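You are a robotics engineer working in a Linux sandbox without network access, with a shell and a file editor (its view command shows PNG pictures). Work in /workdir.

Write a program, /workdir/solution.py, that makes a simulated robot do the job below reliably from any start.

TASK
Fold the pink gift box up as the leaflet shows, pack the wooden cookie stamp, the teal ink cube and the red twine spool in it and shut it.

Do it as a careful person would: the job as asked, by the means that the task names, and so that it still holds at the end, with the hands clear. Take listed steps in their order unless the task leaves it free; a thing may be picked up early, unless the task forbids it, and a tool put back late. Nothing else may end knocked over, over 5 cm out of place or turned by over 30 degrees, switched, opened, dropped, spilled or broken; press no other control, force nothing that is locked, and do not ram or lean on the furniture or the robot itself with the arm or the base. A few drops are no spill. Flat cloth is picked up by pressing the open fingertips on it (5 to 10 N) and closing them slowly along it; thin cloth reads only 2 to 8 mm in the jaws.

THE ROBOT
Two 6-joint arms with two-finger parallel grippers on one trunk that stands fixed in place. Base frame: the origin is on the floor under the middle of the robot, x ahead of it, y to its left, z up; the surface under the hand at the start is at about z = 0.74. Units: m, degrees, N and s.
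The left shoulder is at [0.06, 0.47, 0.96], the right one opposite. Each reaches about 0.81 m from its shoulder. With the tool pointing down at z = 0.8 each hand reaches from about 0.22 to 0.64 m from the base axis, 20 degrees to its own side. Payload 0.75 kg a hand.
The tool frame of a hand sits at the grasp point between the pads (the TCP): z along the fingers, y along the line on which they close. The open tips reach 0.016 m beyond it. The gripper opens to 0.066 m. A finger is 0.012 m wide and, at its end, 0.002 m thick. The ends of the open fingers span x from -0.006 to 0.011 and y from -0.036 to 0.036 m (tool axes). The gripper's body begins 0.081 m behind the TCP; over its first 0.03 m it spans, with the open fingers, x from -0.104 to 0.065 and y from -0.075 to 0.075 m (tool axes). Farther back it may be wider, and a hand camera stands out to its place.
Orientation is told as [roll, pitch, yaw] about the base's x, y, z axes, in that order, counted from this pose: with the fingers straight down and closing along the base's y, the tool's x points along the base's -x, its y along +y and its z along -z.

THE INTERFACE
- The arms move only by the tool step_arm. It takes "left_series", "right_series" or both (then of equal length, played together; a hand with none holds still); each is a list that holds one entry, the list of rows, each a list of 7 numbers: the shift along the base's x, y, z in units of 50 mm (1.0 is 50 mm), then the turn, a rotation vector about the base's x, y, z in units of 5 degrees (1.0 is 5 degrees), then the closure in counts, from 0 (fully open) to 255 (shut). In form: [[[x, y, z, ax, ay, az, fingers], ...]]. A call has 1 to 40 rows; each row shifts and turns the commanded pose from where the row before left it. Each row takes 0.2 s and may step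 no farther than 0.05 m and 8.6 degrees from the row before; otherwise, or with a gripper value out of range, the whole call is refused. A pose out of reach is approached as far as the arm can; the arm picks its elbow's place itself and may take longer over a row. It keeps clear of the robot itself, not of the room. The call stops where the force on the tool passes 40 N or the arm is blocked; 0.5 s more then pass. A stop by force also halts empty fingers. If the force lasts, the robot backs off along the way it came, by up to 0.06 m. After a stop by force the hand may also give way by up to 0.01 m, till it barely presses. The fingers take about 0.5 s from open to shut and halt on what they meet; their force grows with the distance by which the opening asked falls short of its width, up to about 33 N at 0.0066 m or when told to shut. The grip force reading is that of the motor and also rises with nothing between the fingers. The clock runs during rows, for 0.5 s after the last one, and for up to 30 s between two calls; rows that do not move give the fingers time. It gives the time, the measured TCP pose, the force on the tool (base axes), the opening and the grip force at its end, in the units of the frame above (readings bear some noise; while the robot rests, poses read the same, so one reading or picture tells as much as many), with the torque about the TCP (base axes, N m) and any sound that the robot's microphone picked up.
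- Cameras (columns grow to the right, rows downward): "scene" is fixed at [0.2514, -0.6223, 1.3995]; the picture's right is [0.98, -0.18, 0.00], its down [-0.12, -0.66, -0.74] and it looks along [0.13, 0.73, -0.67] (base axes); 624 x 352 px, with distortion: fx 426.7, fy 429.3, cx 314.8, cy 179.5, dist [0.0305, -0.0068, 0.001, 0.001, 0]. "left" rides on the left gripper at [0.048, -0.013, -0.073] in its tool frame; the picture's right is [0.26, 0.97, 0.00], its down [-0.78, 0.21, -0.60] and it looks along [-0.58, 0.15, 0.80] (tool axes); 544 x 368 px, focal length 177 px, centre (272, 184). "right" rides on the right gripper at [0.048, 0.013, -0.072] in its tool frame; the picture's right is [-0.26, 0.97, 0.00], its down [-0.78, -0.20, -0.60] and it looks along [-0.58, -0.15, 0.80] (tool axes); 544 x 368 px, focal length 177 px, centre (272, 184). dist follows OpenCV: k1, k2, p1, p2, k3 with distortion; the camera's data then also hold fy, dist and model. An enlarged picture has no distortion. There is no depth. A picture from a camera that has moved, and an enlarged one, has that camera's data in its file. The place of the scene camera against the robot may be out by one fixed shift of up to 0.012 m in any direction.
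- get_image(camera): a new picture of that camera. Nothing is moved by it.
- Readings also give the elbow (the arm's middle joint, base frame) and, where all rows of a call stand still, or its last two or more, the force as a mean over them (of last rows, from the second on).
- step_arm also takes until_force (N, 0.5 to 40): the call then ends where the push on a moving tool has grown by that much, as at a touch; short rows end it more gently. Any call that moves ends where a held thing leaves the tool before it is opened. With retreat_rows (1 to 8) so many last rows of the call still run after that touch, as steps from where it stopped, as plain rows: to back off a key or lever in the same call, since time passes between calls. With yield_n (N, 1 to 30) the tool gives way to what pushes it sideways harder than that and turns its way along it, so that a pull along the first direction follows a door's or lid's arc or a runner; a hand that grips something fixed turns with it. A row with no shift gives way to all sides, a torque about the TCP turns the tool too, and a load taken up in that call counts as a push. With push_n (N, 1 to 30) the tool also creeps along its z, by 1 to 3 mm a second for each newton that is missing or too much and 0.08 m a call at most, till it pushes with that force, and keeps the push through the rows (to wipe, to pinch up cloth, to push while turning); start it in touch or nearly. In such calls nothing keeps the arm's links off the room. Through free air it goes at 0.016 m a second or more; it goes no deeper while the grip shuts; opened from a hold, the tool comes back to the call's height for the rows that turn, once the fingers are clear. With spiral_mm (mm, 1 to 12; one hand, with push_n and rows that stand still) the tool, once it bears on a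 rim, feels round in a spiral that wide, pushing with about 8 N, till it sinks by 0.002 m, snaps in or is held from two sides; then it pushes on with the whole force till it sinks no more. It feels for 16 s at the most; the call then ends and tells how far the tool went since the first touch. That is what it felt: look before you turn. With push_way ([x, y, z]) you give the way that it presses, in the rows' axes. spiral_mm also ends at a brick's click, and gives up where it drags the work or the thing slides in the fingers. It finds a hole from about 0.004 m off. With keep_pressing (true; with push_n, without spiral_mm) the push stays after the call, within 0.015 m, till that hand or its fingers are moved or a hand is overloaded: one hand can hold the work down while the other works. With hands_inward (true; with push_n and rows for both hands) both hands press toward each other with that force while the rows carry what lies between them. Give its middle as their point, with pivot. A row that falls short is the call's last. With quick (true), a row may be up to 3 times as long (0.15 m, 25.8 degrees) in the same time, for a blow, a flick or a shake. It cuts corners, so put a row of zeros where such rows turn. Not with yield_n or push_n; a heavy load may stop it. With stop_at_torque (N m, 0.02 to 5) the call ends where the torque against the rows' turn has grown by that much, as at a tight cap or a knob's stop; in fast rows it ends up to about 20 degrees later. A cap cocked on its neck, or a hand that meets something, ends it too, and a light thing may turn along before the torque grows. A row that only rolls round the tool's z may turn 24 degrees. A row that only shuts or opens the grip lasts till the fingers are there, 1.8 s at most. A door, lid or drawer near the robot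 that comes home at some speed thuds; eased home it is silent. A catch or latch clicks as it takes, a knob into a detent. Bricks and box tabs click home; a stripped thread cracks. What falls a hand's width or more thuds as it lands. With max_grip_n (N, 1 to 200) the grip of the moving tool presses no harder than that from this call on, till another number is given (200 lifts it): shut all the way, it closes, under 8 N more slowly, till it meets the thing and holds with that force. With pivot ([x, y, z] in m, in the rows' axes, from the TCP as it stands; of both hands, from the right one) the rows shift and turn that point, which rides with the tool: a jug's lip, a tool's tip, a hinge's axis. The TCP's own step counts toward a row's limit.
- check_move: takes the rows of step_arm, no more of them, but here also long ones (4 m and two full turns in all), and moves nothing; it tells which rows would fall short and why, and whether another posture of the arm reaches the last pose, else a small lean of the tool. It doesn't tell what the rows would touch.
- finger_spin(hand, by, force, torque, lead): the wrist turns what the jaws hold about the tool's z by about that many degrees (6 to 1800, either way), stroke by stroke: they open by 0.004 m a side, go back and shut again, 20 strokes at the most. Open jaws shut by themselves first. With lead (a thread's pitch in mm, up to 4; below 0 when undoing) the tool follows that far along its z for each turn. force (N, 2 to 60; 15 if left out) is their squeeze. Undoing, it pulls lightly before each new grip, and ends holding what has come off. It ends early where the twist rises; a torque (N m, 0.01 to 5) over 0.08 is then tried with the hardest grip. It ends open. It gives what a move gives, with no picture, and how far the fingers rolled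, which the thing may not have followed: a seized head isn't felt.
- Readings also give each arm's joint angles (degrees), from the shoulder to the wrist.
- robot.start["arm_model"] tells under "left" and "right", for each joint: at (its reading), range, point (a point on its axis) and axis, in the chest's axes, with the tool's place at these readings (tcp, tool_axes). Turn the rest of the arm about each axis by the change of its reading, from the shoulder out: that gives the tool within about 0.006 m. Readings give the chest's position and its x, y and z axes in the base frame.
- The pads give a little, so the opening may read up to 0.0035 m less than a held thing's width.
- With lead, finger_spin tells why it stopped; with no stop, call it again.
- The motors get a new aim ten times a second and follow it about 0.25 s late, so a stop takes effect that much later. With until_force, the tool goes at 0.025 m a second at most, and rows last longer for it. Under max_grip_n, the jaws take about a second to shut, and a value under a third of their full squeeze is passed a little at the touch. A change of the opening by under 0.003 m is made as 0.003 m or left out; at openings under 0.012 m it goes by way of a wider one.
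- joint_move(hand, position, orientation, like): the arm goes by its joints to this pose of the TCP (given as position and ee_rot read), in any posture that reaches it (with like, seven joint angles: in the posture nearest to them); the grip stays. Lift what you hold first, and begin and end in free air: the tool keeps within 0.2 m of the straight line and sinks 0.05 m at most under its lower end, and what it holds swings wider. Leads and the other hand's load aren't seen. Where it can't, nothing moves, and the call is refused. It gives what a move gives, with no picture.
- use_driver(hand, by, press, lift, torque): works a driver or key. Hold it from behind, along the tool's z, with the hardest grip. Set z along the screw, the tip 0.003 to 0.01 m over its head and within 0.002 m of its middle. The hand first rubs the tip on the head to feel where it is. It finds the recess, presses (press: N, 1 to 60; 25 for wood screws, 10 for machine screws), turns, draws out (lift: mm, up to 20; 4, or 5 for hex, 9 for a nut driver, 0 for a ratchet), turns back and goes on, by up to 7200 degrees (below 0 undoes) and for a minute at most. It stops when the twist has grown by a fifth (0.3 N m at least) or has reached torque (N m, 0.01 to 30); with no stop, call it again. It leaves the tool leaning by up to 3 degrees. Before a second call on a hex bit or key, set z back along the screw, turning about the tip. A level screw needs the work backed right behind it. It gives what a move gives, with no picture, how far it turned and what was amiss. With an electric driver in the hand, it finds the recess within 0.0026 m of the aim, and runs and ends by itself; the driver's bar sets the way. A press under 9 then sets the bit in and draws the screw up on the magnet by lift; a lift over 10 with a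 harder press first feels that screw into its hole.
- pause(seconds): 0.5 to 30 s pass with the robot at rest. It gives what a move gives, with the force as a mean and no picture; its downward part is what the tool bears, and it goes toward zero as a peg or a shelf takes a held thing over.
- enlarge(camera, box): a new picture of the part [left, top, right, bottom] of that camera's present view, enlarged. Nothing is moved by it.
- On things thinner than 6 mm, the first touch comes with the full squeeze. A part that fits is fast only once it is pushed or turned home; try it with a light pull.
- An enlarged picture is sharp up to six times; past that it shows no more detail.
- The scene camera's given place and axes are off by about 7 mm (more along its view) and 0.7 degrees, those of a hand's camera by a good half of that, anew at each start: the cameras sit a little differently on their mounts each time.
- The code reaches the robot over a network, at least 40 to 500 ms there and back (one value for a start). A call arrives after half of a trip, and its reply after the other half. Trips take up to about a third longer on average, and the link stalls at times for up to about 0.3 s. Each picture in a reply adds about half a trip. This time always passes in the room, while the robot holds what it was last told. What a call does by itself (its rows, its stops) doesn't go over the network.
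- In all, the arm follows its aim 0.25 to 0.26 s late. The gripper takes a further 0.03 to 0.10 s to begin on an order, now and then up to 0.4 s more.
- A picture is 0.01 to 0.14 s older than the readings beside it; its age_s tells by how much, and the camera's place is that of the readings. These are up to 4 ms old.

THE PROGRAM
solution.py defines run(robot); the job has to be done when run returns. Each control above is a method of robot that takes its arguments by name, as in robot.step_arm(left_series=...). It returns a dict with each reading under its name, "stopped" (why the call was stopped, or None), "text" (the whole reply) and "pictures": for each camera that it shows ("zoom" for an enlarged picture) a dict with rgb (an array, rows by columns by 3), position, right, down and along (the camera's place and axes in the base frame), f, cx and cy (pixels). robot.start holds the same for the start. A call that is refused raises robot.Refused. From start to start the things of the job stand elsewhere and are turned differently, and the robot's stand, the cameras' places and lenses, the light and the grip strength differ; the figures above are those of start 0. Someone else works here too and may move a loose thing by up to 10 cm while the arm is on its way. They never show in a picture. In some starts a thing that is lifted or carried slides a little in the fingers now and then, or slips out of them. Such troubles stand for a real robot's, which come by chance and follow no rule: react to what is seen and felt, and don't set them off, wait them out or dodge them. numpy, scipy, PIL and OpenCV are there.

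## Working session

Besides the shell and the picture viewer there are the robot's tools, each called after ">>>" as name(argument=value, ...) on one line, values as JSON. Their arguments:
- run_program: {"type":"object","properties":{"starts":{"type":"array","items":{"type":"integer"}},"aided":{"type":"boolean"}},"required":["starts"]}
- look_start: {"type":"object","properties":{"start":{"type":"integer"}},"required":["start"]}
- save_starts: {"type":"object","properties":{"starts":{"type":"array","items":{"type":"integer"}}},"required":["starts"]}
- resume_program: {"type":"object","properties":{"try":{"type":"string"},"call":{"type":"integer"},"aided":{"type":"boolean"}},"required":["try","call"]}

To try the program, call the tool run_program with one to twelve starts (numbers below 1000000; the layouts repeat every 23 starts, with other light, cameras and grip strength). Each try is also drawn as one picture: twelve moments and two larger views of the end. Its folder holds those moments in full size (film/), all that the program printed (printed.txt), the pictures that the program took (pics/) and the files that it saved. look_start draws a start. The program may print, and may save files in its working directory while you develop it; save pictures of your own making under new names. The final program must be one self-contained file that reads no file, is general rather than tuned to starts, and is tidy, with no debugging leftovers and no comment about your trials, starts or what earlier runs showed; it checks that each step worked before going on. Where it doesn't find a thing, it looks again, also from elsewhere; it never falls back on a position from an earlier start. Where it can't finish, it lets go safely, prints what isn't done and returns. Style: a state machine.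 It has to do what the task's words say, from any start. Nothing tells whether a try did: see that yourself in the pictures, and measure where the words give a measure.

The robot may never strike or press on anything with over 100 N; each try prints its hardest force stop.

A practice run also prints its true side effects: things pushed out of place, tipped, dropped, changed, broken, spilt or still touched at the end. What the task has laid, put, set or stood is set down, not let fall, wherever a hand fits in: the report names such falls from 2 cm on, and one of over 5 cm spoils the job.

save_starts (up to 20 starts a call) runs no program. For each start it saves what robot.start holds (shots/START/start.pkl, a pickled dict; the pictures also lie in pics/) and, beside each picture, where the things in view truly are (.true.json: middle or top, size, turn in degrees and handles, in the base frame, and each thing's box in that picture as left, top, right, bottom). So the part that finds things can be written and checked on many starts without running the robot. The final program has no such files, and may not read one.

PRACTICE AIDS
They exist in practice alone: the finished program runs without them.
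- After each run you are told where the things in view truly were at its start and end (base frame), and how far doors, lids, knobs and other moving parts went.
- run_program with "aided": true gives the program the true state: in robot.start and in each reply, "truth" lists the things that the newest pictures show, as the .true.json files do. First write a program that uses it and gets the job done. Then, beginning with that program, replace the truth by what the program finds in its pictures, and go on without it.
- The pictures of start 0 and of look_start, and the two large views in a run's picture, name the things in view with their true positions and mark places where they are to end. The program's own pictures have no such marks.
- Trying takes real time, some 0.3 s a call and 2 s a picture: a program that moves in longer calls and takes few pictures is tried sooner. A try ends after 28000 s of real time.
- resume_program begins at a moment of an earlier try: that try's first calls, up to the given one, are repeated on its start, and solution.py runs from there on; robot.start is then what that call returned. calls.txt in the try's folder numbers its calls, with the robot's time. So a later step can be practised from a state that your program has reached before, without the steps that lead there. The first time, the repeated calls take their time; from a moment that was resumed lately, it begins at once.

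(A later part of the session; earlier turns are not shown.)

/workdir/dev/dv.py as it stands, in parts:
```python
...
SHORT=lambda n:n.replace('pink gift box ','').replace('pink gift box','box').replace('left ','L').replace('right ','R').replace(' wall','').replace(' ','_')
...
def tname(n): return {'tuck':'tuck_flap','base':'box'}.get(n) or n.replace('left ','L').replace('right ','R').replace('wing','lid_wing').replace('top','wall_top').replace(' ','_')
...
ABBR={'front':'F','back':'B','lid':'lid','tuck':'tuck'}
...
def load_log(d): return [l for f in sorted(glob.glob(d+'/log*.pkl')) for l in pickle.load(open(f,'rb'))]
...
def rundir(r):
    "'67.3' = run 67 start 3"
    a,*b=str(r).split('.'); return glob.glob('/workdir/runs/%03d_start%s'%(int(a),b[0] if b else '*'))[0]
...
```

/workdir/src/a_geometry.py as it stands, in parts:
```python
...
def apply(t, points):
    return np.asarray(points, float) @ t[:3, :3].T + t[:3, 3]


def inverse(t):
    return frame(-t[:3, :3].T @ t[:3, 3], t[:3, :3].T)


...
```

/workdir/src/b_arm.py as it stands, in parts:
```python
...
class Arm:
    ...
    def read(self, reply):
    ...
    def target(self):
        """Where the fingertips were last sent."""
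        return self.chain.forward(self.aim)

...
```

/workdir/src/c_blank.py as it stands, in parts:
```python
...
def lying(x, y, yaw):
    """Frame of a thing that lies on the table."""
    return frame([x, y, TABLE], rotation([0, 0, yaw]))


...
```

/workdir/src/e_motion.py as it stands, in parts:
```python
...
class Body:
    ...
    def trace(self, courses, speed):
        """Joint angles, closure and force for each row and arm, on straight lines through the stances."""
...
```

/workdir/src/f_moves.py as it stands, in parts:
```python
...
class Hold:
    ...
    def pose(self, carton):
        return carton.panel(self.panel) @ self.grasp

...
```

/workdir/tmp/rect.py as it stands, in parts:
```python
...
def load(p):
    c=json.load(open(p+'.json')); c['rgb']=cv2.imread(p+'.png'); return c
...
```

```bash
cd /workdir; f() { sed 's/L[ti][0-9]*:[-+][0-9]*//g; s/R[ti][0-9]*:[-+][0-9]*//g; s/  */ /g' | cut -c1-140; }; for s in 29 40 35; do echo == $s;  awk '/fetch_item/{p=1} /crease_tuck/{p=0} p' runs/086_start$s/trace.txt | grep -v "^ *B=\|Rt=\|Lt=" | f | head -42; done
```

```text
== 29
[449 951s] fetch_item
 cube 0.86 [ 553. -149.] err -2 -2 yaw -1 tilt0
 right [350. 35.] post 0.00 (d0.50 pitch23 slack23) 
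[471 998s] fetch_item
 cube 0.79 [347. 34.] err -3 -5 yaw -1 tilt0
 right [300. -5.] post 0.00 (d0.48 pitch23 slack26) 
[493 1044s] fetch_item
 cube 0.85 [300. -4.] err -4 -5 yaw -1 tilt0
 right [400. 35.] post 0.00 (d0.51 pitch24 slack21) 
[516 1092s] fetch_item
 cube 0.81 [402. 37.] err -2 -6 yaw 0 tilt0
 right [350. 35.] post 0.00 (d0.51 pitch23 slack21) 
[539 1139s] stow_item
 Li=95 Ri=98 |373 225 -188 ~ 0.97 err 1.0 1.6 0.0 
 cost 2.5 left [] post 0.15 (d0.54 pitch54 slack23) tuck/cam@14:-5 front/d405@2:-4 left top/d405@2:-2
 cube 1.07 [352. 43.] err -0 0 yaw -1 tilt0
 cost 2.5 left [] post 0.15 (d0.54 pitch54 slack24) tuck/cam@14:-5 front/d405@2:-2 lid/cam@18:1
 left [343. 201.] post 0.15 (d0.54 pitch54 slack24) tuck/cam@14:-5 front/d405@2:-2 lid/cam@18:1
 cube 1.19 [344. 200.] err -1 1 yaw 2 tilt0
[562 1178s] fetch_item
 spool 1.04 [ 482. -158.] err 1 -2 yaw 26 tilt0
 right [300. -5.] post 0.00 (d0.48 pitch35 slack29) 
[583 1232s] fetch_item
 spool 1.03 [298. -8.] err -1 -3 yaw -40 tilt0
 right [350. -5.] post 0.00 (d0.50 pitch38 slack26) 
[606 1285s] fetch_item
 spool 1.01 [351. -5.] err -0 -2 yaw -16 tilt0
 right [300. -40.] post 0.00 (d0.50 pitch31 slack26) 
[629 1335s] stow_item
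 Li=99 Ri=95 |372 225 -188 ~ 0.73 err 0.6 0.8 -0.0 
 cost 2.4 left [] post 0.14 (d0.54 pitch56 slack18) tuck/cam@18:-5 lid/cam@22:1 right inner/fing64@21:6
 spool 1.08 [299. -36.] err -2 1 yaw -40 tilt0
 cost 2.4 left [] post 0.14 (d0.54 pitch51 slack20) tuck/cam@18:-5 lid/cam@22:1 right inner/fing64@21:6
 left [350. 257.] post 0.14 (d0.54 pitch51 slack20) tuck/cam@18:-5 lid/cam@22:1 right inner/fing64@21:6
 spool 1.03 [350. 256.] err -2 0 yaw -22 tilt0
[652 1377s] fetch_item
 stamp 1.02 [ 632. -140.] err 3 -2 yaw -1 tilt0
 right [310. 35.] post 0.13 (d0.54 pitch23 slack13) 
[674 1431s] stow_item
 Ri=98 |372 225 -188 ~ 0.70 0.87 err 0.2 1.9 0.0 
 stamp 1.13 [306. 36.] err -2 0 yaw 8 tilt0
 left [392. 224.] post 0.05 (d0.53 pitch49 slack23) front/fing64@17:5 tuck/cam@15:5 left wing/cam@2:9
== 40
[450 923s] fetch_item
 cost 2.3 right [] post 0.05 (d0.52 pitch16 slack17) block1/fing10@2:-5 block0/fing20@2:8
 cube 0.85 [ 595. -116.] err -10 -8 yaw 1 tilt0
 right [350. 35.] post 0.12 (d0.51 pitch11 slack19) block1/fing10@2:1 block0/fing32@2:10
[473 969s] fetch_item
 cube 0.78 [349. 34.] err -9 -10 yaw 2 tilt0
 right [300. -5.] post 0.00 (d0.48 pitch24 slack26) 
[494 1006s] stow_item
 Ri=99 |367 222 -188 ~ 0.67 0.95 err 1.4 -0.1 0.1 Lw1:-4 
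 cost 2.8 left [] post 0.14 (d0.54 pitch63 slack18) tuck/cam@14:-6 lid/cam@18:-0 left wing/rail@1:8
 cube 1.13 [309. 5.] err -1 1 yaw 0 tilt0
 cost 2.8 left [] post 0.14 (d0.54 pitch65 slack18) tuck/cam@14:-6 lid/cam@18:-0 left wing/rail@1:5
 cube 1.13 [309. 5.] err -1 1 yaw 3 tilt0
 cost 2.8 left [] post 0.14 (d0.54 pitch63 slack19) tuck/cam@14:-6 lid/cam@18:-0 left wing/rail@1:2
 left [338. 197.] post 0.14 (d0.54 pitch63 slack19) tuck/cam@14:-6 lid/cam@18:-0 left wing/rail@1:2
 cube 1.20 [340. 196.] err -0 1 yaw 1 tilt0
[522 1053s] fetch_item
 spool 1.07 [ 641. -176.] err 1 -2 yaw -29 tilt0
 right [310. 35.] post 0.15 (d0.54 pitch22 slack13) block0/fing10@2:9
[545 1112s] fetch_item
 spool 1.03 [309. 35.] err -1 -2 yaw -11 tilt0
 right [300. -40.] post 0.00 (d0.51 pitch32 slack23) 
[567 1158s] fetch_item
 spool 1.09 [302. -39.] err 0 -1 yaw 16 tilt0
 right [310. 35.] post 0.00 (d0.51 pitch31 slack18) 
[589 1217s] fetch_item
 spool 1.08 [309. 32.] err -1 -2 yaw 22 tilt0
 right [300. -40.] post 0.00 (d0.51 pitch31 slack24) 
[611 1272s] stow_item
 cost 2.8 left [] post 0.13 (d0.54 pitch56 slack18) tuck/cam@18:-6 lid/cam@22:-0 right inner/fing64@21:7
 spool 1.09 [298. -37.] err -2 0 yaw 13 tilt0
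 cost 2.8 left [] post 0.13 (d0.54 pitch43 slack23) tuck/cam@18:-6 lid/cam@22:-0 right inner/fing64@21:7
 left [345. 255.] post 0.13 (d0.54 pitch43 slack23) tuck/cam@18:-6 lid/cam@22:-0 right inner/fing64@21:7
 spool 1.01 [346. 256.] err -1 1 yaw 30 tilt0
[634 1312s] fetch_item
 stamp 1.39 [570. -42.] err 1 0 yaw 1 tilt0
 stamp 1.29 [569. -43.] err 1 -1 yaw -2 tilt0
 right [310. 35.] post 0.09 (d0.53 pitch17 slack15) 
[660 1374s] stow_item
 stamp 0.59 [310. 39.] err -1 1 yaw -6 tilt0
 cost 1.2 left [] post 0.04 (d0.53 pitch49 slack26) left wing/rail@2:-1 front/fing64@25:4 tuck/cam@23:5
 left [388. 221.] post 0.04 (d0.53 pitch49 slack26) left wing/rail@2:-1 front/fing64@25:4 tuck/cam@23:5
== 35
[400 900s] fetch_item
 cube 1.07 [ 452. -204.] err 3 3 yaw 0 tilt0
 right [300. -40.] post 0.00 (d0.50 pitch52 slack26) 
[423 955s] stow_item
 cube 1.10 [299. -42.] err 1 0 yaw -3 tilt0
 left [332. 195.] post 0.12 (d0.54 pitch54 slack19) left inner/fing64@19:9 left top/fing64@19:9 base/fing10@18:10
 cube 0.00 [227. 84.] err -146 188 yaw 31 tilt0
 cube 1.16 [ 371. -100.] err -2 4 yaw 1 tilt0
[444 993s] fetch_item
 cube 1.02 [ 374. -102.] err 1 2 yaw 1 tilt0
 right [260. -40.] post 0.00 (d0.49 pitch52 slack28) 
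[467 1053s] stow_item
 cube 1.10 [260. -41.] err 2 -0 yaw -2 tilt0
 left [332. 194.] post 0.12 (d0.54 pitch47 slack23) left inner/fing64@19:9 left top/fing64@19:9 base/fing10@18:10
 cube 1.19 [335. 192.] err 1 1 yaw 1 tilt0
[490 1094s] fetch_item
 spool 1.05 [ 397. -252.] err 4 5 yaw 21 tilt0
 right [300. -5.] post 0.00 (d0.48 pitch24 slack28) 
[513 1154s] stow_item
 spool 1.08 [299. -8.] err 2 0 yaw -27 tilt0
 left [340. 251.] post 0.12 (d0.54 pitch56 slack22) left wing/rail@2:5 right inner/fing64@19:8 right top/fing64@19:8
 spool 1.03 [339. 251.] err -0 0 yaw 19 tilt0
[536 1195s] fetch_item
 stamp 1.37 [ 508. -151.] err 4 4 yaw 0 tilt0
 right [310. 35.] post 0.00 (d0.51 pitch40 slack23) 
[559 1258s] stow_item
 stamp 0.95 [308. 32.] err 1 -1 yaw -3 tilt0
 left [382. 216.] post 0.04 (d0.53 pitch48 slack24) front/fing64@23:4 left wing/rail@2:9
 stamp 1.37 [383. 215.] err -0 -0 yaw -6 tilt0
```

```bash
cd /workdir; cat dev/hist.py; python3 dev/hist.py 86.28 612 641 lid tuck back "left wing" "right wing" | cut -c1-170
```

```text
"""hist.py run first last names...: true angles and both hands' forces per call"""
import sys; sys.path.insert(0,'/workdir/dev')
from dv import *
d=rundir(sys.argv[1]); log=load_log(d); S,_=pickle.load(open(d+'/states.pkl','rb')); n0=min(S)-1
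INV={v:k for k,v in ABBR.items()}
for n in range(int(sys.argv[2]),int(sys.argv[3])+1):
    name,kw,r=log[n-n0]; T={SHORT(t['name']):t for t in r.get('truth',[])}
    if name=='get_image' or name=='pause' and kw['seconds']<1: continue
    b=T.get('box'); side=[k[0].upper()+str(len(kw[k][0])) for k in kw if k.endswith('series')]
    print(n,*(side or [name[:5]]),' '.join('%s=%.0f'%(a,T[tname(INV[a])]['now']) for a in sys.argv[4:] if tname(INV[a]) in T),
      '|%.0f %.0f %.0f t%d'%(*np.multiply(b['centre'][:2],1e3),b['yaw']+90,b['tilt']) if b else '',*['%s%s g%.0f'%(s[0].upper(),np.round(r[s+'_ft_force']).astype(int),r[s+'_finger_gap']*1e3) for s in SIDES if s+'_ft_force' in r])Traceback (most recent call last):
  File "/workdir/dev/hist.py", line 10, in <module>
    print(n,*(side or [name[:5]]),' '.join('%s=%.0f'%(a,T[tname(INV[a])]['now']) for a in sys.argv[4:] if tname(INV[a]) in T),
                                  ~~~~~~~~^^^^^^^^^^^^^^^^^^^^^^^^^^^^^^^^^^^^^^^^^^^^^^^^^^^^^^^^^^^^^^^^^^^^^^^^^^^^^^^^^^^
  File "/workdir/dev/hist.py", line 10, in <genexpr>
    print(n,*(side or [name[:5]]),' '.join('%s=%.0f'%(a,T[tname(INV[a])]['now']) for a in sys.argv[4:] if tname(INV[a]) in T),
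                                                                                                                ~~~^^^
KeyError: 'back'
```

```bash
cd /workdir; python3 dev/hist.py 86.28 614 641 lid tuck B Lw Rw | cut -c1-170; echo; python3 dev/hist.py 86.26 378 390 lid B Ro Rt Ri Rw Rbe| cut -c1-170
```

```text
614 L4 lid=0 tuck=71 B=90 Lw=172 Rw=104 |366 217 171 t0 L[ 0 -2  4] g66 R[ 0 -5 11] g7
615 L2 lid=1 tuck=82 B=90 Lw=172 Rw=104 |366 217 171 t0 L[-2 -1  6] g66 R[ 0 -3 10] g7
616 L2 lid=2 tuck=93 B=90 Lw=172 Rw=104 |366 217 171 t0 L[-2 -1  5] g66 R[-1 -4  8] g7
617 L1 lid=2 tuck=105 B=91 Lw=172 Rw=104 |368 216 170 t0 L[0 1 2] g55 R[ 1 -1  0] g7
618 R2 lid=2 tuck=105 B=91 Lw=172 Rw=104 |368 216 170 t0 L[0 0 2] g55 R[ 1 -4 11] g7
619 L6 lid=2 tuck=115 B=91 Lw=172 Rw=104 |369 216 170 t0 L[-2  1 -4] g45 R[ 0 -5  8] g7
620 R3 lid=1 tuck=115 B=91 Lw=172 Rw=104 |369 216 170 t0 L[-3  2 -2] g44 R[ 2 -3 -1] g7
621 R12 lid=-0 tuck=115 B=91 Lw=107 Rw=104 |377 213 172 t0 L[-1  1  0] g36 R[ 3  7 -5] g59
622 L1 lid=-0 tuck=115 B=91 Lw=107 Rw=104 |377 213 172 t0 L[ 1  0 12] g36 R[ 4  7 -5] g59
623 L5 lid=22 tuck=115 B=91 Lw=107 Rw=103 |377 213 172 t0 L[-1  3  7] g36 R[ 3  6 -4] g59
624 L5 lid=49 tuck=115 B=91 Lw=107 Rw=103 |367 218 172 t0 L[-4  3  7] g34 R[ 2  6 -4] g59
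625 L5 lid=72 tuck=115 Lw=107 Rw=103 |360 219 172 t0 L[-7  4  4] g32 R[ 3  5 -5] g59
626 L3 lid=73 tuck=102 Lw=103 Rw=103 |359 219 172 t0 L[10 -5 -2] g61 R[ 3  5 -4] g59
627 L2 lid=73 tuck=102 Lw=103 Rw=103 |359 219 172 t0 L[ 7 -5 -3] g64 R[ 3  4 -5] g59
628 L1 lid=74 tuck=101 Lw=103 Rw=103 |359 219 172 t0 L[2 1 5] g63 R[ 3  6 -4] g59
629 L2 lid=82 tuck=96 Lw=103 Rw=103 |359 219 172 t0 L[-7  5  3] g66 R[ 2  5 -4] g59
630 L3 lid=87 tuck=93 Lw=103 Rw=103 |358 220 172 t0 L[ 3 -2  4] g66 R[ 2  5 -4] g59
631 pause lid=88 tuck=92 Lw=103 Rw=103 |357 220 172 t0 L[ 1 -2  4] g66 R[ 1  3 -4] g59
632 L6 lid=88 tuck=92 Lw=103 Rw=103 |357 220 172 t0 L[-1 -1 -5] g66 R[ 1  3 -3] g59
633 R3 lid=88 tuck=92 Lw=103 Rw=103 |357 220 172 t0 L[ 0  0 -5] g66 R[ 5  6 -4] g66
634 joint lid=88 tuck=92 Lw=103 Rw=103 |357 220 172 t0 L[ 0 -1 -5] g66 R[ 6  6 -2] g66
635 R10 lid=88 tuck=92 Lw=103 Rw=103 |357 220 172 t0 L[ 0 -2 -3] g66 R[3 3 1] g66
636 L8 lid=88 tuck=92 B=91 Rw=103 |357 220 172 t0 L[ 6 -1  0] g66 R[3 2 0] g66
637 joint lid=88 tuck=92 B=91 Rw=103 |357 220 172 t0 L[ 7 -1  1] g66 R[4 3 0] g66
638 L1 lid=88 tuck=92 B=91 Rw=103 |357 220 172 t0 L[ 7 -1  0] g66 R[3 3 0] g66
641 L17 lid=88 tuck=92 B=91 Rw=103 |357 220 172 t0 L[5 1 0] g66 R[2 2 0] g66

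378 L10 lid=9 B=89 Rt=1 Ri=1 |368 215 171 t0 L[ 2 -1  2] g66 R[-1  1 11] g2
379 R4 lid=8 B=89 Rt=1 Ri=1 |367 214 171 t10 L[2 0 3] g66 R[0 2 4] g2
380 L4 lid=7 B=89 Ro=0 Rt=1 Ri=1 |367 214 171 t10 L[0 0 3] g66 R[0 0 5] g2
381 L2 lid=7 B=89 Ro=0 Rt=1 Ri=1 |367 214 171 t10 L[-7 -1  2] g66 R[-1  0  6] g2
382 L2 lid=7 B=89 Ro=0 Rt=1 Ri=1 |367 214 171 t10 L[-5 -2  2] g66 R[-1 -1  5] g2
383 L2 lid=7 B=89 Ro=0 Rt=1 Ri=1 |367 214 171 t10 L[-6 -1  2] g66 R[ 0 -1  7] g2
384 L5 lid=7 B=89 Ro=0 Rt=1 Ri=1 |367 214 171 t10 L[ 7  2 -5] g66 R[-1  0  5] g2
385 R4 lid=8 B=89 Ro=10 Rt=5 Ri=4 |368 215 171 t0 L[ 6  2 -5] g66 R[-1 -4  6] g2
386 L27 lid=10 Ro=84 Rt=-14 Ri=-22 Rw=-5 |376 205 164 t4 L[ 8 21  1] g66 R[ -5 -14   9] g3
387 pause lid=11 Ro=91 Rt=6 Ri=-23 Rw=-18 Rbe=98 |375 206 165 t5 L[ 7 14  1] g66 R[ -4 -10   8] g3
388 L12 lid=11 Ro=54 Rt=1 Ri=-9 Rw=-7 |372 218 171 t4 L[-7 -1  2] g66 R[-1 -2  7] g2
389 L3 lid=11 B=89 Rt=1 Ri=-9 Rw=-7 |372 219 171 t4 L[ 0  0 -4] g66 R[-1 -3  6] g2
390 L15 lid=11 B=89 Ri=-9 Rw=-7 |372 219 171 t4 L[7 2 0] g66 R[-1 -2  7] g2
```

```bash
cd /workdir; cat > dev/ang.py <<'E'
"""ang.py names(comma) runs...: min..max>end of true angles per state"""
import sys; sys.path.insert(0,'/workdir/dev')
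from dv import *
INV={v:k for k,v in ABBR.items()}
names=sys.argv[1].split(','); only=sys.argv[2].split(',')
for run in sys.argv[3:]:
    d=rundir(run); log=load_log(d); S,_=pickle.load(open(d+'/states.pkl','rb')); n0=min(S)-1
    heads=[(int(m[1]),m[2]) for m in re.finditer(r'^\[(\d+) \d+s\] (\w+)',open(d+'/trace.txt').read(),re.M)]; out=[]
    for (a,st),(b,_) in zip(heads,heads[1:]):
        if not any(st.startswith(o) for o in only): continue
        row=[]
        for nm in names:
            v=[t['now'] for n in range(a+1,b+1) for t in log[n-n0][2].get('truth',[]) if SHORT(t['name'])==tname(INV[nm])]
            if v: row.append('%.0f..%.0f>%.0f'%(min(v),max(v),v[-1]))
        if row: out.append(st[:7]+' '+' '.join(row))
    print(run,'; '.join(out))
E
python3 dev/ang.py lid,B crease_front,erect,set_front,fold_back,fold_front 86.26 86.29 86.40 86.11 86.14 86.27 86.35
```

```text
86.26 crease_ 7..10>9 67..80>74; crease_ 9..9>9 73..74>73; erect_f 9..14>14 67..73>67; set_fro 14..15>15 66..67>66; fold_ba 4..20>4 64..87>87; fold_fr 4..4>4 87..87>87; fold_ba 6..9>9 88..89>89; fold_fr 9..9>9 89..89>89
86.29 crease_ 6..9>8 63..81>70; crease_ 8..8>8 70..70>70; erect_f 7..22>22 56..70>58; set_fro 22..25>25 53..58>56; fold_ba 5..22>5 61..86>86; fold_fr 5..5>5 86..86>86; fold_ba 7..10>10 88..88>88; fold_fr 9..9>9 88..89>89
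86.40 crease_ 6..10>9 72..79>72; crease_ 9..9>9 71..72>71; crease_ 9..9>9 71..71>71; erect_f 9..13>13 67..71>67; set_fro 13..13>13 66..67>66; fold_ba 3..19>3 62..88>88; fold_fr 3..4>4 88..88>88; fold_ba 7..7>7 88..88>88; fold_fr 7..7>7 88..89>89
86.11 crease_ 1..5>1 74..86>74; crease_ 1..1>1 73..74>73; erect_f 1..6>6 67..73>67; set_fro 6..7>7 66..67>66; fold_ba 2..13>2 63..87>87; fold_fr 2..2>2 87..87>87; fold_ba -0..1>1 89..90>90; fold_fr 1..1>1 90..90>90
86.14 crease_ 1..3>1 74..86>74; erect_f -1..1>-1 73..74>74; set_fro -1..-1>-1 74..74>74; fold_ba -1..7>1 64..90>90; fold_fr 1..4>4 86..89>86; fold_ba 0..1>1 89..89>89; fold_fr 1..1>1 89..89>89
86.27 crease_ 1..4>1 73..85>73; crease_ 1..1>1 72..73>72; erect_f 1..3>3 68..72>68; set_fro 3..3>3 68..68>68; fold_ba 2..10>2 63..88>88; fold_fr 2..2>2 88..88>88; fold_ba 0..2>2 88..89>89; fold_fr 2..2>2 89..89>89
86.35 crease_ 1..5>1 74..86>74; crease_ 1..1>1 74..74>74; erect_f 1..3>3 71..74>71; set_fro 3..3>3 71..72>71; fold_ba 1..8>1 65..88>88; fold_fr 1..1>1 89..89>89; fold_ba 0..1>0 88..89>89; fold_fr 0..0>0 89..90>90
```

```bash
cd /workdir; grep -h -A1 "raise_back$" runs/086_start{26,29,40,11,14}/trace.txt | grep -v "^--" | cut -c1-100; for r in 26 29 40 14; do n=$(grep "raise_back$" runs/086_start$r/trace.txt | sed 's/\[\([0-9]*\) .*/\1/'); echo == $r; python3 dev/hist.py 86.$r $((n+7)) $((n+21)) lid B Lw | cut -c1-110 | grep -v " R[0-9]* \| joint"; done
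```

```text
[95 185s] raise_back
     B=67 lid=7 Lw=-3 |292 239 -2  ~ 0.97 err 0.6 -1.0 0.1  chk 0.93/239
[96 183s] raise_back
     B=63 lid=6 Lw=-3 |292 239 -1  ~ 0.98 err -0.9 0.7 -0.2  chk 0.90/267
[98 184s] raise_back
     B=72 lid=6 Lw=-3 |294 240 -2  ~ 0.98 err -0.7 0.4 -0.3  chk 0.87/201
[81 145s] raise_back
     B=75 Lw=-3 |292 241 -3  ~ 0.95 err 0.9 -0.3 0.2  chk 0.90/266
[102 203s] raise_back
     B=75 Lw=-3 |295 241 -3  ~ 0.96 err -1.4 4.1 -0.0  chk 0.90/237
== 26
102 L6 lid=0 B=-0 Lw=41 |307 229 9 t0 L[ 7  0 -2] g2 R[-2  1  0] g66
103 L5 lid=0 B=-0 Lw=42 |307 230 9 t0 L[ 6  0 -1] g2 R[-1  1 -1] g66
104 L4 lid=0 B=-0 Lw=43 |295 235 -3 t0 L[-8  1  6] g2 R[-1 -1  0] g66
111 L30 Lw=2 |287 237 -1 t1 L[-2  2 16] g2 R[ 0 -1 20] g66
112 pause Lw=1 |287 237 -1 t0 L[-1  2 15] g2 R[ 0 -2 20] g66
113 L15 lid=8 Lw=-21 |289 236 -2 t0 L[-6  1  5] g2 R[ 0 -2 21] g66
114 pause lid=8 Lw=-21 |289 236 -2 t0 L[-4  1  4] g2 R[ 0 -2 21] g66
115 L3 lid=7 Lw=-4 |289 236 -2 t1 L[ 4  2 -3] g2 R[ 0 -2 20] g66
116 L3 lid=7 Lw=-3 |288 236 -2 t9 L[ 5  1 -4] g40 R[-1 -1 20] g66
== 29
103 L2 lid=0 B=-0 Lw=19 |360 181 30 t0 L[ 5  2 -6] g51 R[ 0  0 -1] g66
104 L2 lid=0 B=-0 Lw=19 |360 181 30 t0 L[ 3  3 -6] g51 R[-1 -1  0] g66
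105 L6 lid=0 B=-0 Lw=42 |361 176 29 t0 L[ 5  0 -4] g2 R[-2 -2  0] g66
106 L5 lid=-0 B=0 Lw=43 |361 176 29 t0 L[ 4  0 -4] g2 R[ 0 -1  0] g66
107 L8 lid=-0 B=-0 Lw=44 |295 236 -3 t0 L[-7  0  3] g2 R[ 0 -1  0] g66
114 L30 Lw=2 |287 238 -1 t0 L[-1  2 15] g2 R[-2 -4 23] g65
115 pause Lw=1 |287 238 -1 t0 L[-1  2 13] g2 R[-3 -4 25] g65
116 L15 lid=8 Lw=-21 |287 238 -1 t1 L[-6  2  4] g2 R[-1 -2 23] g65
117 pause lid=8 Lw=-21 |287 238 -1 t1 L[-5  1  4] g2 R[-2 -3 24] g65
== 40
105 L6 lid=0 B=-0 Lw=40 |293 290 -11 t0 L[ 3  0 -1] g3 R[-2 -3  0] g66
106 L5 lid=0 B=-0 Lw=41 |292 290 -11 t0 L[ 1 -1 -1] g2 R[-2 -2  0] g66
107 L4 lid=0 B=-0 Lw=42 |297 239 -3 t0 L[ 8  2 -1] g2 R[-1 -1 -1] g66
114 L30 Lw=4 |289 240 -1 t0 L[-2  7 16] g2 R[ 1  0 20] g65
115 pause Lw=3 |289 239 -1 t0 L[-1  8 14] g2 R[-1  0 20] g65
116 L15 lid=7 Lw=-19 |292 239 -2 t0 L[-6  2  4] g2 R[ 0 -1 21] g65
117 pause lid=7 Lw=-19 |292 239 -2 t0 L[-4  2  3] g2 R[-1 -2 21] g65
118 L3 lid=6 Lw=-3 |292 239 -2 t1 L[ 6  4 -5] g2 R[ 0 -1 22] g65
119 L3 lid=6 Lw=-3 |292 239 -2 t0 L[ 4  1 -5] g40 R[ 0 -1 21] g65
== 14
109 L6 lid=0 B=-0 Lw=42 |282 262 -6 t0 L[-2 -1 -2] g2 R[-2 -1  0] g66
110 L5 lid=0 B=-0 Lw=43 |283 262 -6 t0 L[-1 -1 -3] g2 R[0 0 0] g66
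111 L4 lid=-0 B=-0 Lw=43 |296 239 -4 t0 L[-7  3  6] g2 R[-1 -1  0] g66
118 L30 Lw=2 |292 239 -3 t0 L[-2  8 16] g2 R[-2 -5 22] g66
119 pause Lw=2 |292 239 -3 t0 L[ 0  7 14] g2 R[-2 -4 23] g66
120 L15 lid=2 Lw=-20 |293 239 -3 t1 L[-7  1  4] g2 R[-1 -4 23] g66
121 pause lid=2 Lw=-20 |293 239 -3 t1 L[-5  2  5] g2 R[-2 -3 24] g66
122 L3 lid=2 Lw=-4 |293 239 -3 t0 L[ 4  4 -5] g2 R[ 0 -4 24] g66
123 L3 lid=1 Lw=-3 |293 239 -3 t0 L[ 4  2 -5] g40 R[-1 -3 24] g66
```

```bash
cd /workdir; cat > tmp/rb.py <<'E'
import sys; sys.path.insert(0,'/workdir/dev')
from dv import *
for d in sorted(glob.glob('runs/086_*')):
    log=pickle.load(open(d+'/log00.pkl','rb')); S,_=pickle.load(open(d+'/states.pkl','rb'))
    n=next(i for i,l in enumerate(log) if l[0]=='pause' and l[1]['seconds']==5)
    tr=open(d+'/trace.txt').read(); res=re.search(r'raise_back\n(?:.*cost.*\n)? +(.*?)\|',tr)[1]
    def box(i):
        t=[t for t in log[i][2]['truth'] if t['name']=='pink gift box'][0]; return np.r_[np.multiply(t['centre'][:2],1e3),t['yaw']+90]
    A=lambda i:pickle.loads(S[i])[0]
    a0,a1=A(n-2),A(n)
    print(d[9:],res.ljust(20),'box',box(n-2),box(n)-box(n-2),'R',((a1['right'].pose-a0['right'].pose)[:3,3]*1e3).round(),'Llag',((a1['left'].pose-a1['left'].target)[:3,3]*1e3).round(),'Rat',(a0['right'].pose[:2,3]*1e3).round())
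E
python3 tmp/rb.py
```

```text
start11 B=75 Lw=-3           box [295. 239.  -3.] [-5.  1.  1.] R [-1. -0.  0.] Llag [-3.  0.  6.] Rat [299.  59.]
start14 B=75 Lw=-3           box [297. 238.  -4.] [-5.  1.  1.] R [-0.  0. -0.] Llag [-1.  3.  6.] Rat [283.  60.]
start23 B=74 Lw=-3           box [296. 239.  -4.] [-7.  2.  2.] R [-0.  0. -0.] Llag [1. 3. 6.] Rat [283.  61.]
start24 B=76 Lw=-2           box [300. 240.  -4.] [-3.  0.  1.] R [-1. -0. -0.] Llag [-0.  2.  4.] Rat [285.  60.]
start26 B=67 lid=7 Lw=-3     box [295. 235.  -3.] [-8.  2.  2.] R [-1.  0. -0.] Llag [-3. -1.  7.] Rat [284.  60.]
start27 B=74 Lw=-3           box [301. 229.  -5.] [-9.  1.  3.] R [-1. -0. -0.] Llag [-4. -1.  5.] Rat [287.  61.]
start28 B=75 Lw=-3           box [294. 238.  -3.] [-8.  2.  3.] R [-0.  0. -0.] Llag [-3.  2.  7.] Rat [283.  61.]
start29 B=63 lid=6 Lw=-3     box [294. 236.  -3.] [-7.  2.  2.] R [-1.  0. -0.] Llag [-3.  2.  6.] Rat [284.  60.]
start31 B=74 Lw=-3           box [289. 234.  -4.] [-6.  1.  2.] R [-1. -0. -0.] Llag [-4. -1.  7.] Rat [285.  60.]
start35 B=75 Lw=-3           box [294. 239.  -4.] [-3.  1.  1.] R [-1.  0. -0.] Llag [0. 1. 7.] Rat [287.  59.]
start40 B=72 lid=6 Lw=-3     box [297. 238.  -3.] [-8.  1.  2.] R [-1. -0. -0.] Llag [-1.  3.  6.] Rat [285.  59.]
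start41 B=76 Lw=-3           box [293. 237.  -3.] [-4.  1.  1.] R [-1. -1. -0.] Llag [-0.  1.  5.] Rat [286.  62.]
```

```bash
cd /workdir; cat > tmp/rb.py <<'E'
import sys; sys.path.insert(0,'/workdir/dev')
from dv import *
for d in sorted(glob.glob('runs/086_*')):
    log=pickle.load(open(d+'/log00.pkl','rb')); S,_=pickle.load(open(d+'/states.pkl','rb'))
    n=next(i for i,l in enumerate(log) if l[0]=='pause' and l[1]['seconds']==5)
    tr=open(d+'/trace.txt').read(); res=re.search(r'raise_back\n(?:.*cost.*\n)? +(.*?)\|',tr)[1]
    out=[]
    for i in (n-2,n,n+2,n+3):
        T={SHORT(t['name']):t for t in log[i][2]['truth']}; b=T['box']; I=inverse(lying(*b['centre'][:2],np.radians(b['yaw']+90)))
        P={k:apply(I,t['centre'])*1e3-[0,0,1.5] for k,t in T.items() if 'centre' in t}
        arm=pickle.loads(S[i])[0]['left']
        if i==n:
            B=[np.degrees(np.arctan2(P[k][2],P[k][0]-59)) for k in('Lback_ear','Rback_ear','back') if k in P]
            W=P['Llid_wing']; r=np.hypot(W[0]-59,W[2]); a=np.degrees(np.arctan2(W[2],W[0]-59))
            hx=I[:3,:3]@arm.pose[:3,0]; ht=I[:3,:3]@arm.target[:3,0]
            out.append('B%s ears %s wing r%.1f a%.0f hand %.0f/%.0f'%(np.round(B),[round(T[k]['now']) for k in('Lback_ear','Rback_ear') if k in T],r,a,np.degrees(np.arctan2(hx[2],hx[0]))%180,np.degrees(np.arctan2(ht[2],ht[0]))%180)+' gripF %.0f'%log[i][2]['left_gripper_force']+' tq%s'%log[i][2]['left_wrist_torque'])
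    print(d[14:],res.ljust(17),*out)
E
python3 tmp/rb.py
```

```text
11 B=75 Lw=-3        B[134. 134.] ears [-2, -2] wing r122.0 a139 hand 142/141 gripF 33 tq[0.89, -0.78, 0.15]
14 B=75 Lw=-3        B[133. 134.] ears [-1, -1] wing r122.6 a139 hand 142/141 gripF 33 tq[1.07, -0.73, 0.25]
23 B=74 Lw=-3        B[133. 133.] ears [0, 0] wing r121.3 a138 hand 143/141 gripF 33 tq[2.18, -0.87, 1.1]
24 B=76 Lw=-2        B[132. 134.] ears [-2, -2] wing r120.6 a139 hand 142/141 gripF 21 tq[-0.07, -0.41, -0.33]
26 B=67 lid=7 Lw=-3  B[132. 136.] ears [0, 0] wing r120.6 a138 hand 142/141 gripF 30 tq[0.73, -0.78, 0.12]
27 B=74 Lw=-3        B[134. 131.] ears [-1, 0] wing r121.2 a138 hand 141/141 gripF 27 tq[2.08, -0.82, 0.8]
28 B=75 Lw=-3        B[134. 134.] ears [-1, -1] wing r120.7 a138 hand 142/141 gripF 33 tq[1.97, -0.89, 0.84]
29 B=63 lid=6 Lw=-3  B[132. 134.] ears [0, 0] wing r120.6 a138 hand 142/141 gripF 25 tq[0.47, -0.67, -0.03]
31 B=74 Lw=-3        B[134. 134.] ears [-1, -1] wing r120.6 a139 hand 142/141 gripF 33 tq[1.25, -0.87, 0.35]
35 B=75 Lw=-3        B[134. 134.] ears [-1, -1] wing r121.9 a139 hand 142/141 gripF 25 tq[1.16, -0.74, 0.48]
40 B=72 lid=6 Lw=-3  B[129. 133.] ears [0, 0] wing r119.9 a138 hand 142/141 gripF 21 tq[0.67, -0.71, -0.03]
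41 B=76 Lw=-3        B[133. 133.] ears [-2, -2] wing r121.3 a139 hand 142/141 gripF 32 tq[-0.08, -0.29, -0.3]
```

```bash
cd /workdir; cat > tmp/rb.py <<'E'
import sys; sys.path.insert(0,'/workdir/dev')
from dv import *
for r in (26,29,40,14,28,24):
    d='runs/086_start%d'%r
    log=pickle.load(open(d+'/log00.pkl','rb')); S,_=pickle.load(open(d+'/states.pkl','rb'))
    n=next(i for i,l in enumerate(log) if l[0]=='pause' and l[1]['seconds']==5)
    out=[]
    for i in (n,n+2,n+3,n+4,n+5,n+6):
        T={SHORT(t['name']):t for t in log[i][2]['truth']}; b=T['box']; I=inverse(lying(*b['centre'][:2],np.radians(b['yaw']+90)))
        P={k:apply(I,t['centre'])*1e3-[0,0,1.5] for k,t in T.items() if 'centre' in t}
        arm=pickle.loads(S[i])[0]['left']
        B=[np.degrees(np.arctan2(P[k][2],P[k][0]-59)) for k in('Lback_ear','Rback_ear') if k in P]
        W=P['Llid_wing']; hx=I[:3,:3]@arm.pose[:3,0]
        out.append('B%.0f lid%s Wz%.0f h%.0f t%d g%.1f F%.0f'%(np.mean(B),'%.0f'%T['lid']['now'] if 'lid' in T else '?',W[2],np.degrees(np.arctan2(hx[2],hx[0]))%180,b['tilt'],arm.gap*1e3,arm.force[2]))
    print(r,' | '.join(out))
E
python3 tmp/rb.py
```

```text
26 B134 lid? Wz80 h142 t0 g2.0 F15 | B79 lid8 Wz120 h85 t0 g2.0 F4 | B73 lid7 Wz118 h78 t1 g2.0 F-3 | B83 lid7 Wz134 h78 t9 g40.0 F-4 | B83 lid? Wz134 h78 t9 g40.0 F3 | B67 lid? Wz113 h78 t0 g40.0 F3
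29 B133 lid? Wz80 h142 t0 g2.0 F13 | B79 lid8 Wz122 h86 t1 g2.0 F4 | B72 lid7 Wz120 h78 t1 g2.0 F-4 | B81 lid7 Wz134 h78 t9 g39.9 F1 | B81 lid? Wz134 h78 t9 g39.9 F4 | B80 lid? Wz134 h78 t9 g39.9 F4
40 B131 lid? Wz80 h142 t0 g2.3 F14 | B80 lid7 Wz120 h86 t0 g2.0 F3 | B74 lid6 Wz118 h79 t1 g2.0 F-5 | B72 lid6 Wz116 h78 t0 g40.0 F-5 | B72 lid? Wz116 h78 t0 g40.0 F3 | B71 lid? Wz116 h78 t0 g40.0 F4
14 B134 lid? Wz80 h142 t0 g1.8 F14 | B82 lid2 Wz122 h85 t1 g1.8 F5 | B76 lid2 Wz118 h78 t0 g1.8 F-5 | B75 lid1 Wz118 h78 t0 g39.8 F-5 | B75 lid? Wz118 h78 t0 g39.8 F4 | B73 lid? Wz116 h78 t0 g39.8 F3
28 B134 lid? Wz80 h142 t0 g1.8 F19 | B83 lid1 Wz122 h85 t1 g1.8 F4 | B76 lid1 Wz120 h78 t1 g1.8 F-4 | B75 lid1 Wz118 h77 t0 g39.8 F-5 | B75 lid? Wz118 h78 t0 g39.8 F4 | B73 lid? Wz118 h78 t0 g39.8 F4
24 B133 lid? Wz78 h142 t0 g2.3 F7 | B83 lid1 Wz120 h85 t0 g2.1 F4 | B77 lid1 Wz118 h78 t0 g2.1 F-5 | B76 lid1 Wz118 h78 t0 g40.0 F0 | B76 lid? Wz118 h78 t0 g40.0 F4 | B75 lid? Wz118 h78 t0 g40.0 F4
```

```bash
cd /workdir; cat > tmp/rb.py <<'E'
import sys; sys.path.insert(0,'/workdir/dev')
from dv import *
for r in (29,40):
    d='runs/086_start%d'%r
    log=pickle.load(open(d+'/log00.pkl','rb')); S,_=pickle.load(open(d+'/states.pkl','rb'))
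    n=next(i for i,l in enumerate(log) if l[0]=='pause' and l[1]['seconds']==5)
    for i in (n-2,n,n+2,n+3,n+4,n+6,n+7,n+8):
        T={SHORT(t['name']):t for t in log[i][2]['truth']}; b=T['box']; I=inverse(lying(*b['centre'][:2],np.radians(b['yaw']+90)))
        P={k:apply(I,t['centre'])*1e3-[0,0,1.5] for k,t in T.items() if 'centre' in t}
        arm=pickle.loads(S[i])[0]['right']
        print(r,i,' '.join('%s z%.0f'%(k[:9],P[k][2])+('/%.0f'%T[k]['now'] if 'now' in T[k] else '') for k in ('box','front','Router','Rinner','Louter','Linner','Rback_ear','Lback_ear') if k in P),'R',(apply(I,apply(arm.pose,[[0,.033,0],[0,-.033,0]]))*1e3).round().tolist())
E
python3 tmp/rb.py
```

```text
29 113 box z1 Router z1/-0 Rinner z1/0 Louter z1/0 Rback_ear z1/1 Lback_ear z1/1 R [[31.0, -171.0, 18.0], [-33.0, -180.0, 6.0]]
29 115 box z1 Router z1/-0 Rinner z1/0 Louter z1/-0 Rback_ear z23/0 Lback_ear z23/0 R [[31.0, -174.0, 17.0], [-34.0, -181.0, 6.0]]
29 117 box z2 Router z1/0 Rinner z1/0 Louter z2/0 Rback_ear z31/0 Lback_ear z33/-0 R [[31.0, -174.0, 17.0], [-34.0, -181.0, 6.0]]
29 118 box z2 Router z1/1 Rinner z-0/0 Louter z4/0 Rback_ear z29/0 Lback_ear z32/-0 R [[31.0, -173.0, 18.0], [-34.0, -180.0, 6.0]]
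29 119 box z6 Router z6/-0 Rinner z6/0 Louter z7/0 Rback_ear z44/0 Lback_ear z45/-0 R [[30.0, -173.0, 17.0], [-34.0, -180.0, 6.0]]
29 121 box z6 Router z6/0 Rinner z6/0 Louter z7/0 Linner z8/-0 Rback_ear z44/0 Lback_ear z45/-0 R [[30.0, -172.0, 17.0], [-34.0, -180.0, 6.0]]
29 122 box z-0 Router z1/0 Rinner z1/0 Louter z1/0 Linner z1/-0 Rback_ear z27/0 Lback_ear z27/-0 R [[32.0, -175.0, 64.0], [-32.0, -184.0, 53.0]]
29 123 box z-0 front z-0/-0 Louter z1/0 Linner z1/-0 Lback_ear z27/-0 R [[31.0, -502.0, 242.0], [33.0, -568.0, 242.0]]
40 113 box z1 Router z1/-0 Rinner z-0/0 Louter z1/0 Rback_ear z1/-0 Lback_ear z1/1 R [[29.0, -175.0, 15.0], [-35.0, -184.0, 4.0]]
40 115 box z1 Router z1/0 Rinner z-0/0 Louter z1/-0 Linner z1/-0 Rback_ear z23/-0 Lback_ear z24/0 R [[30.0, -177.0, 15.0], [-35.0, -184.0, 4.0]]
40 117 box z1 Router z1/0 Rinner z-0/0 Louter z2/0 Rback_ear z30/-0 Lback_ear z31/0 R [[30.0, -176.0, 15.0], [-35.0, -185.0, 4.0]]
40 118 box z1 Router z1/1 Rinner z-0/0 Louter z3/0 Rback_ear z29/-0 Lback_ear z31/0 R [[30.0, -176.0, 15.0], [-35.0, -185.0, 4.0]]
40 119 box z1 Router z1/-0 Rinner z1/0 Louter z1/0 Rback_ear z29/-0 Lback_ear z29/0 R [[30.0, -176.0, 15.0], [-35.0, -184.0, 4.0]]
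40 121 box z1 Router z1/0 Rinner z-0/0 Louter z1/0 Linner z1/-0 Rback_ear z29/-0 Lback_ear z29/0 R [[31.0, -175.0, 17.0], [-33.0, -184.0, 5.0]]
40 122 box z-0 Router z1/0 Rinner z-0/0 Louter z1/0 Linner z1/-0 Rback_ear z29/-0 Lback_ear z29/0 R [[30.0, -177.0, 65.0], [-34.0, -186.0, 54.0]]
40 123 box z-0 front z-0/-0 Louter z1/0 Linner z1/-0 Lback_ear z29/0 R [[26.0, -505.0, 241.0], [29.0, -571.0, 241.0]]
```

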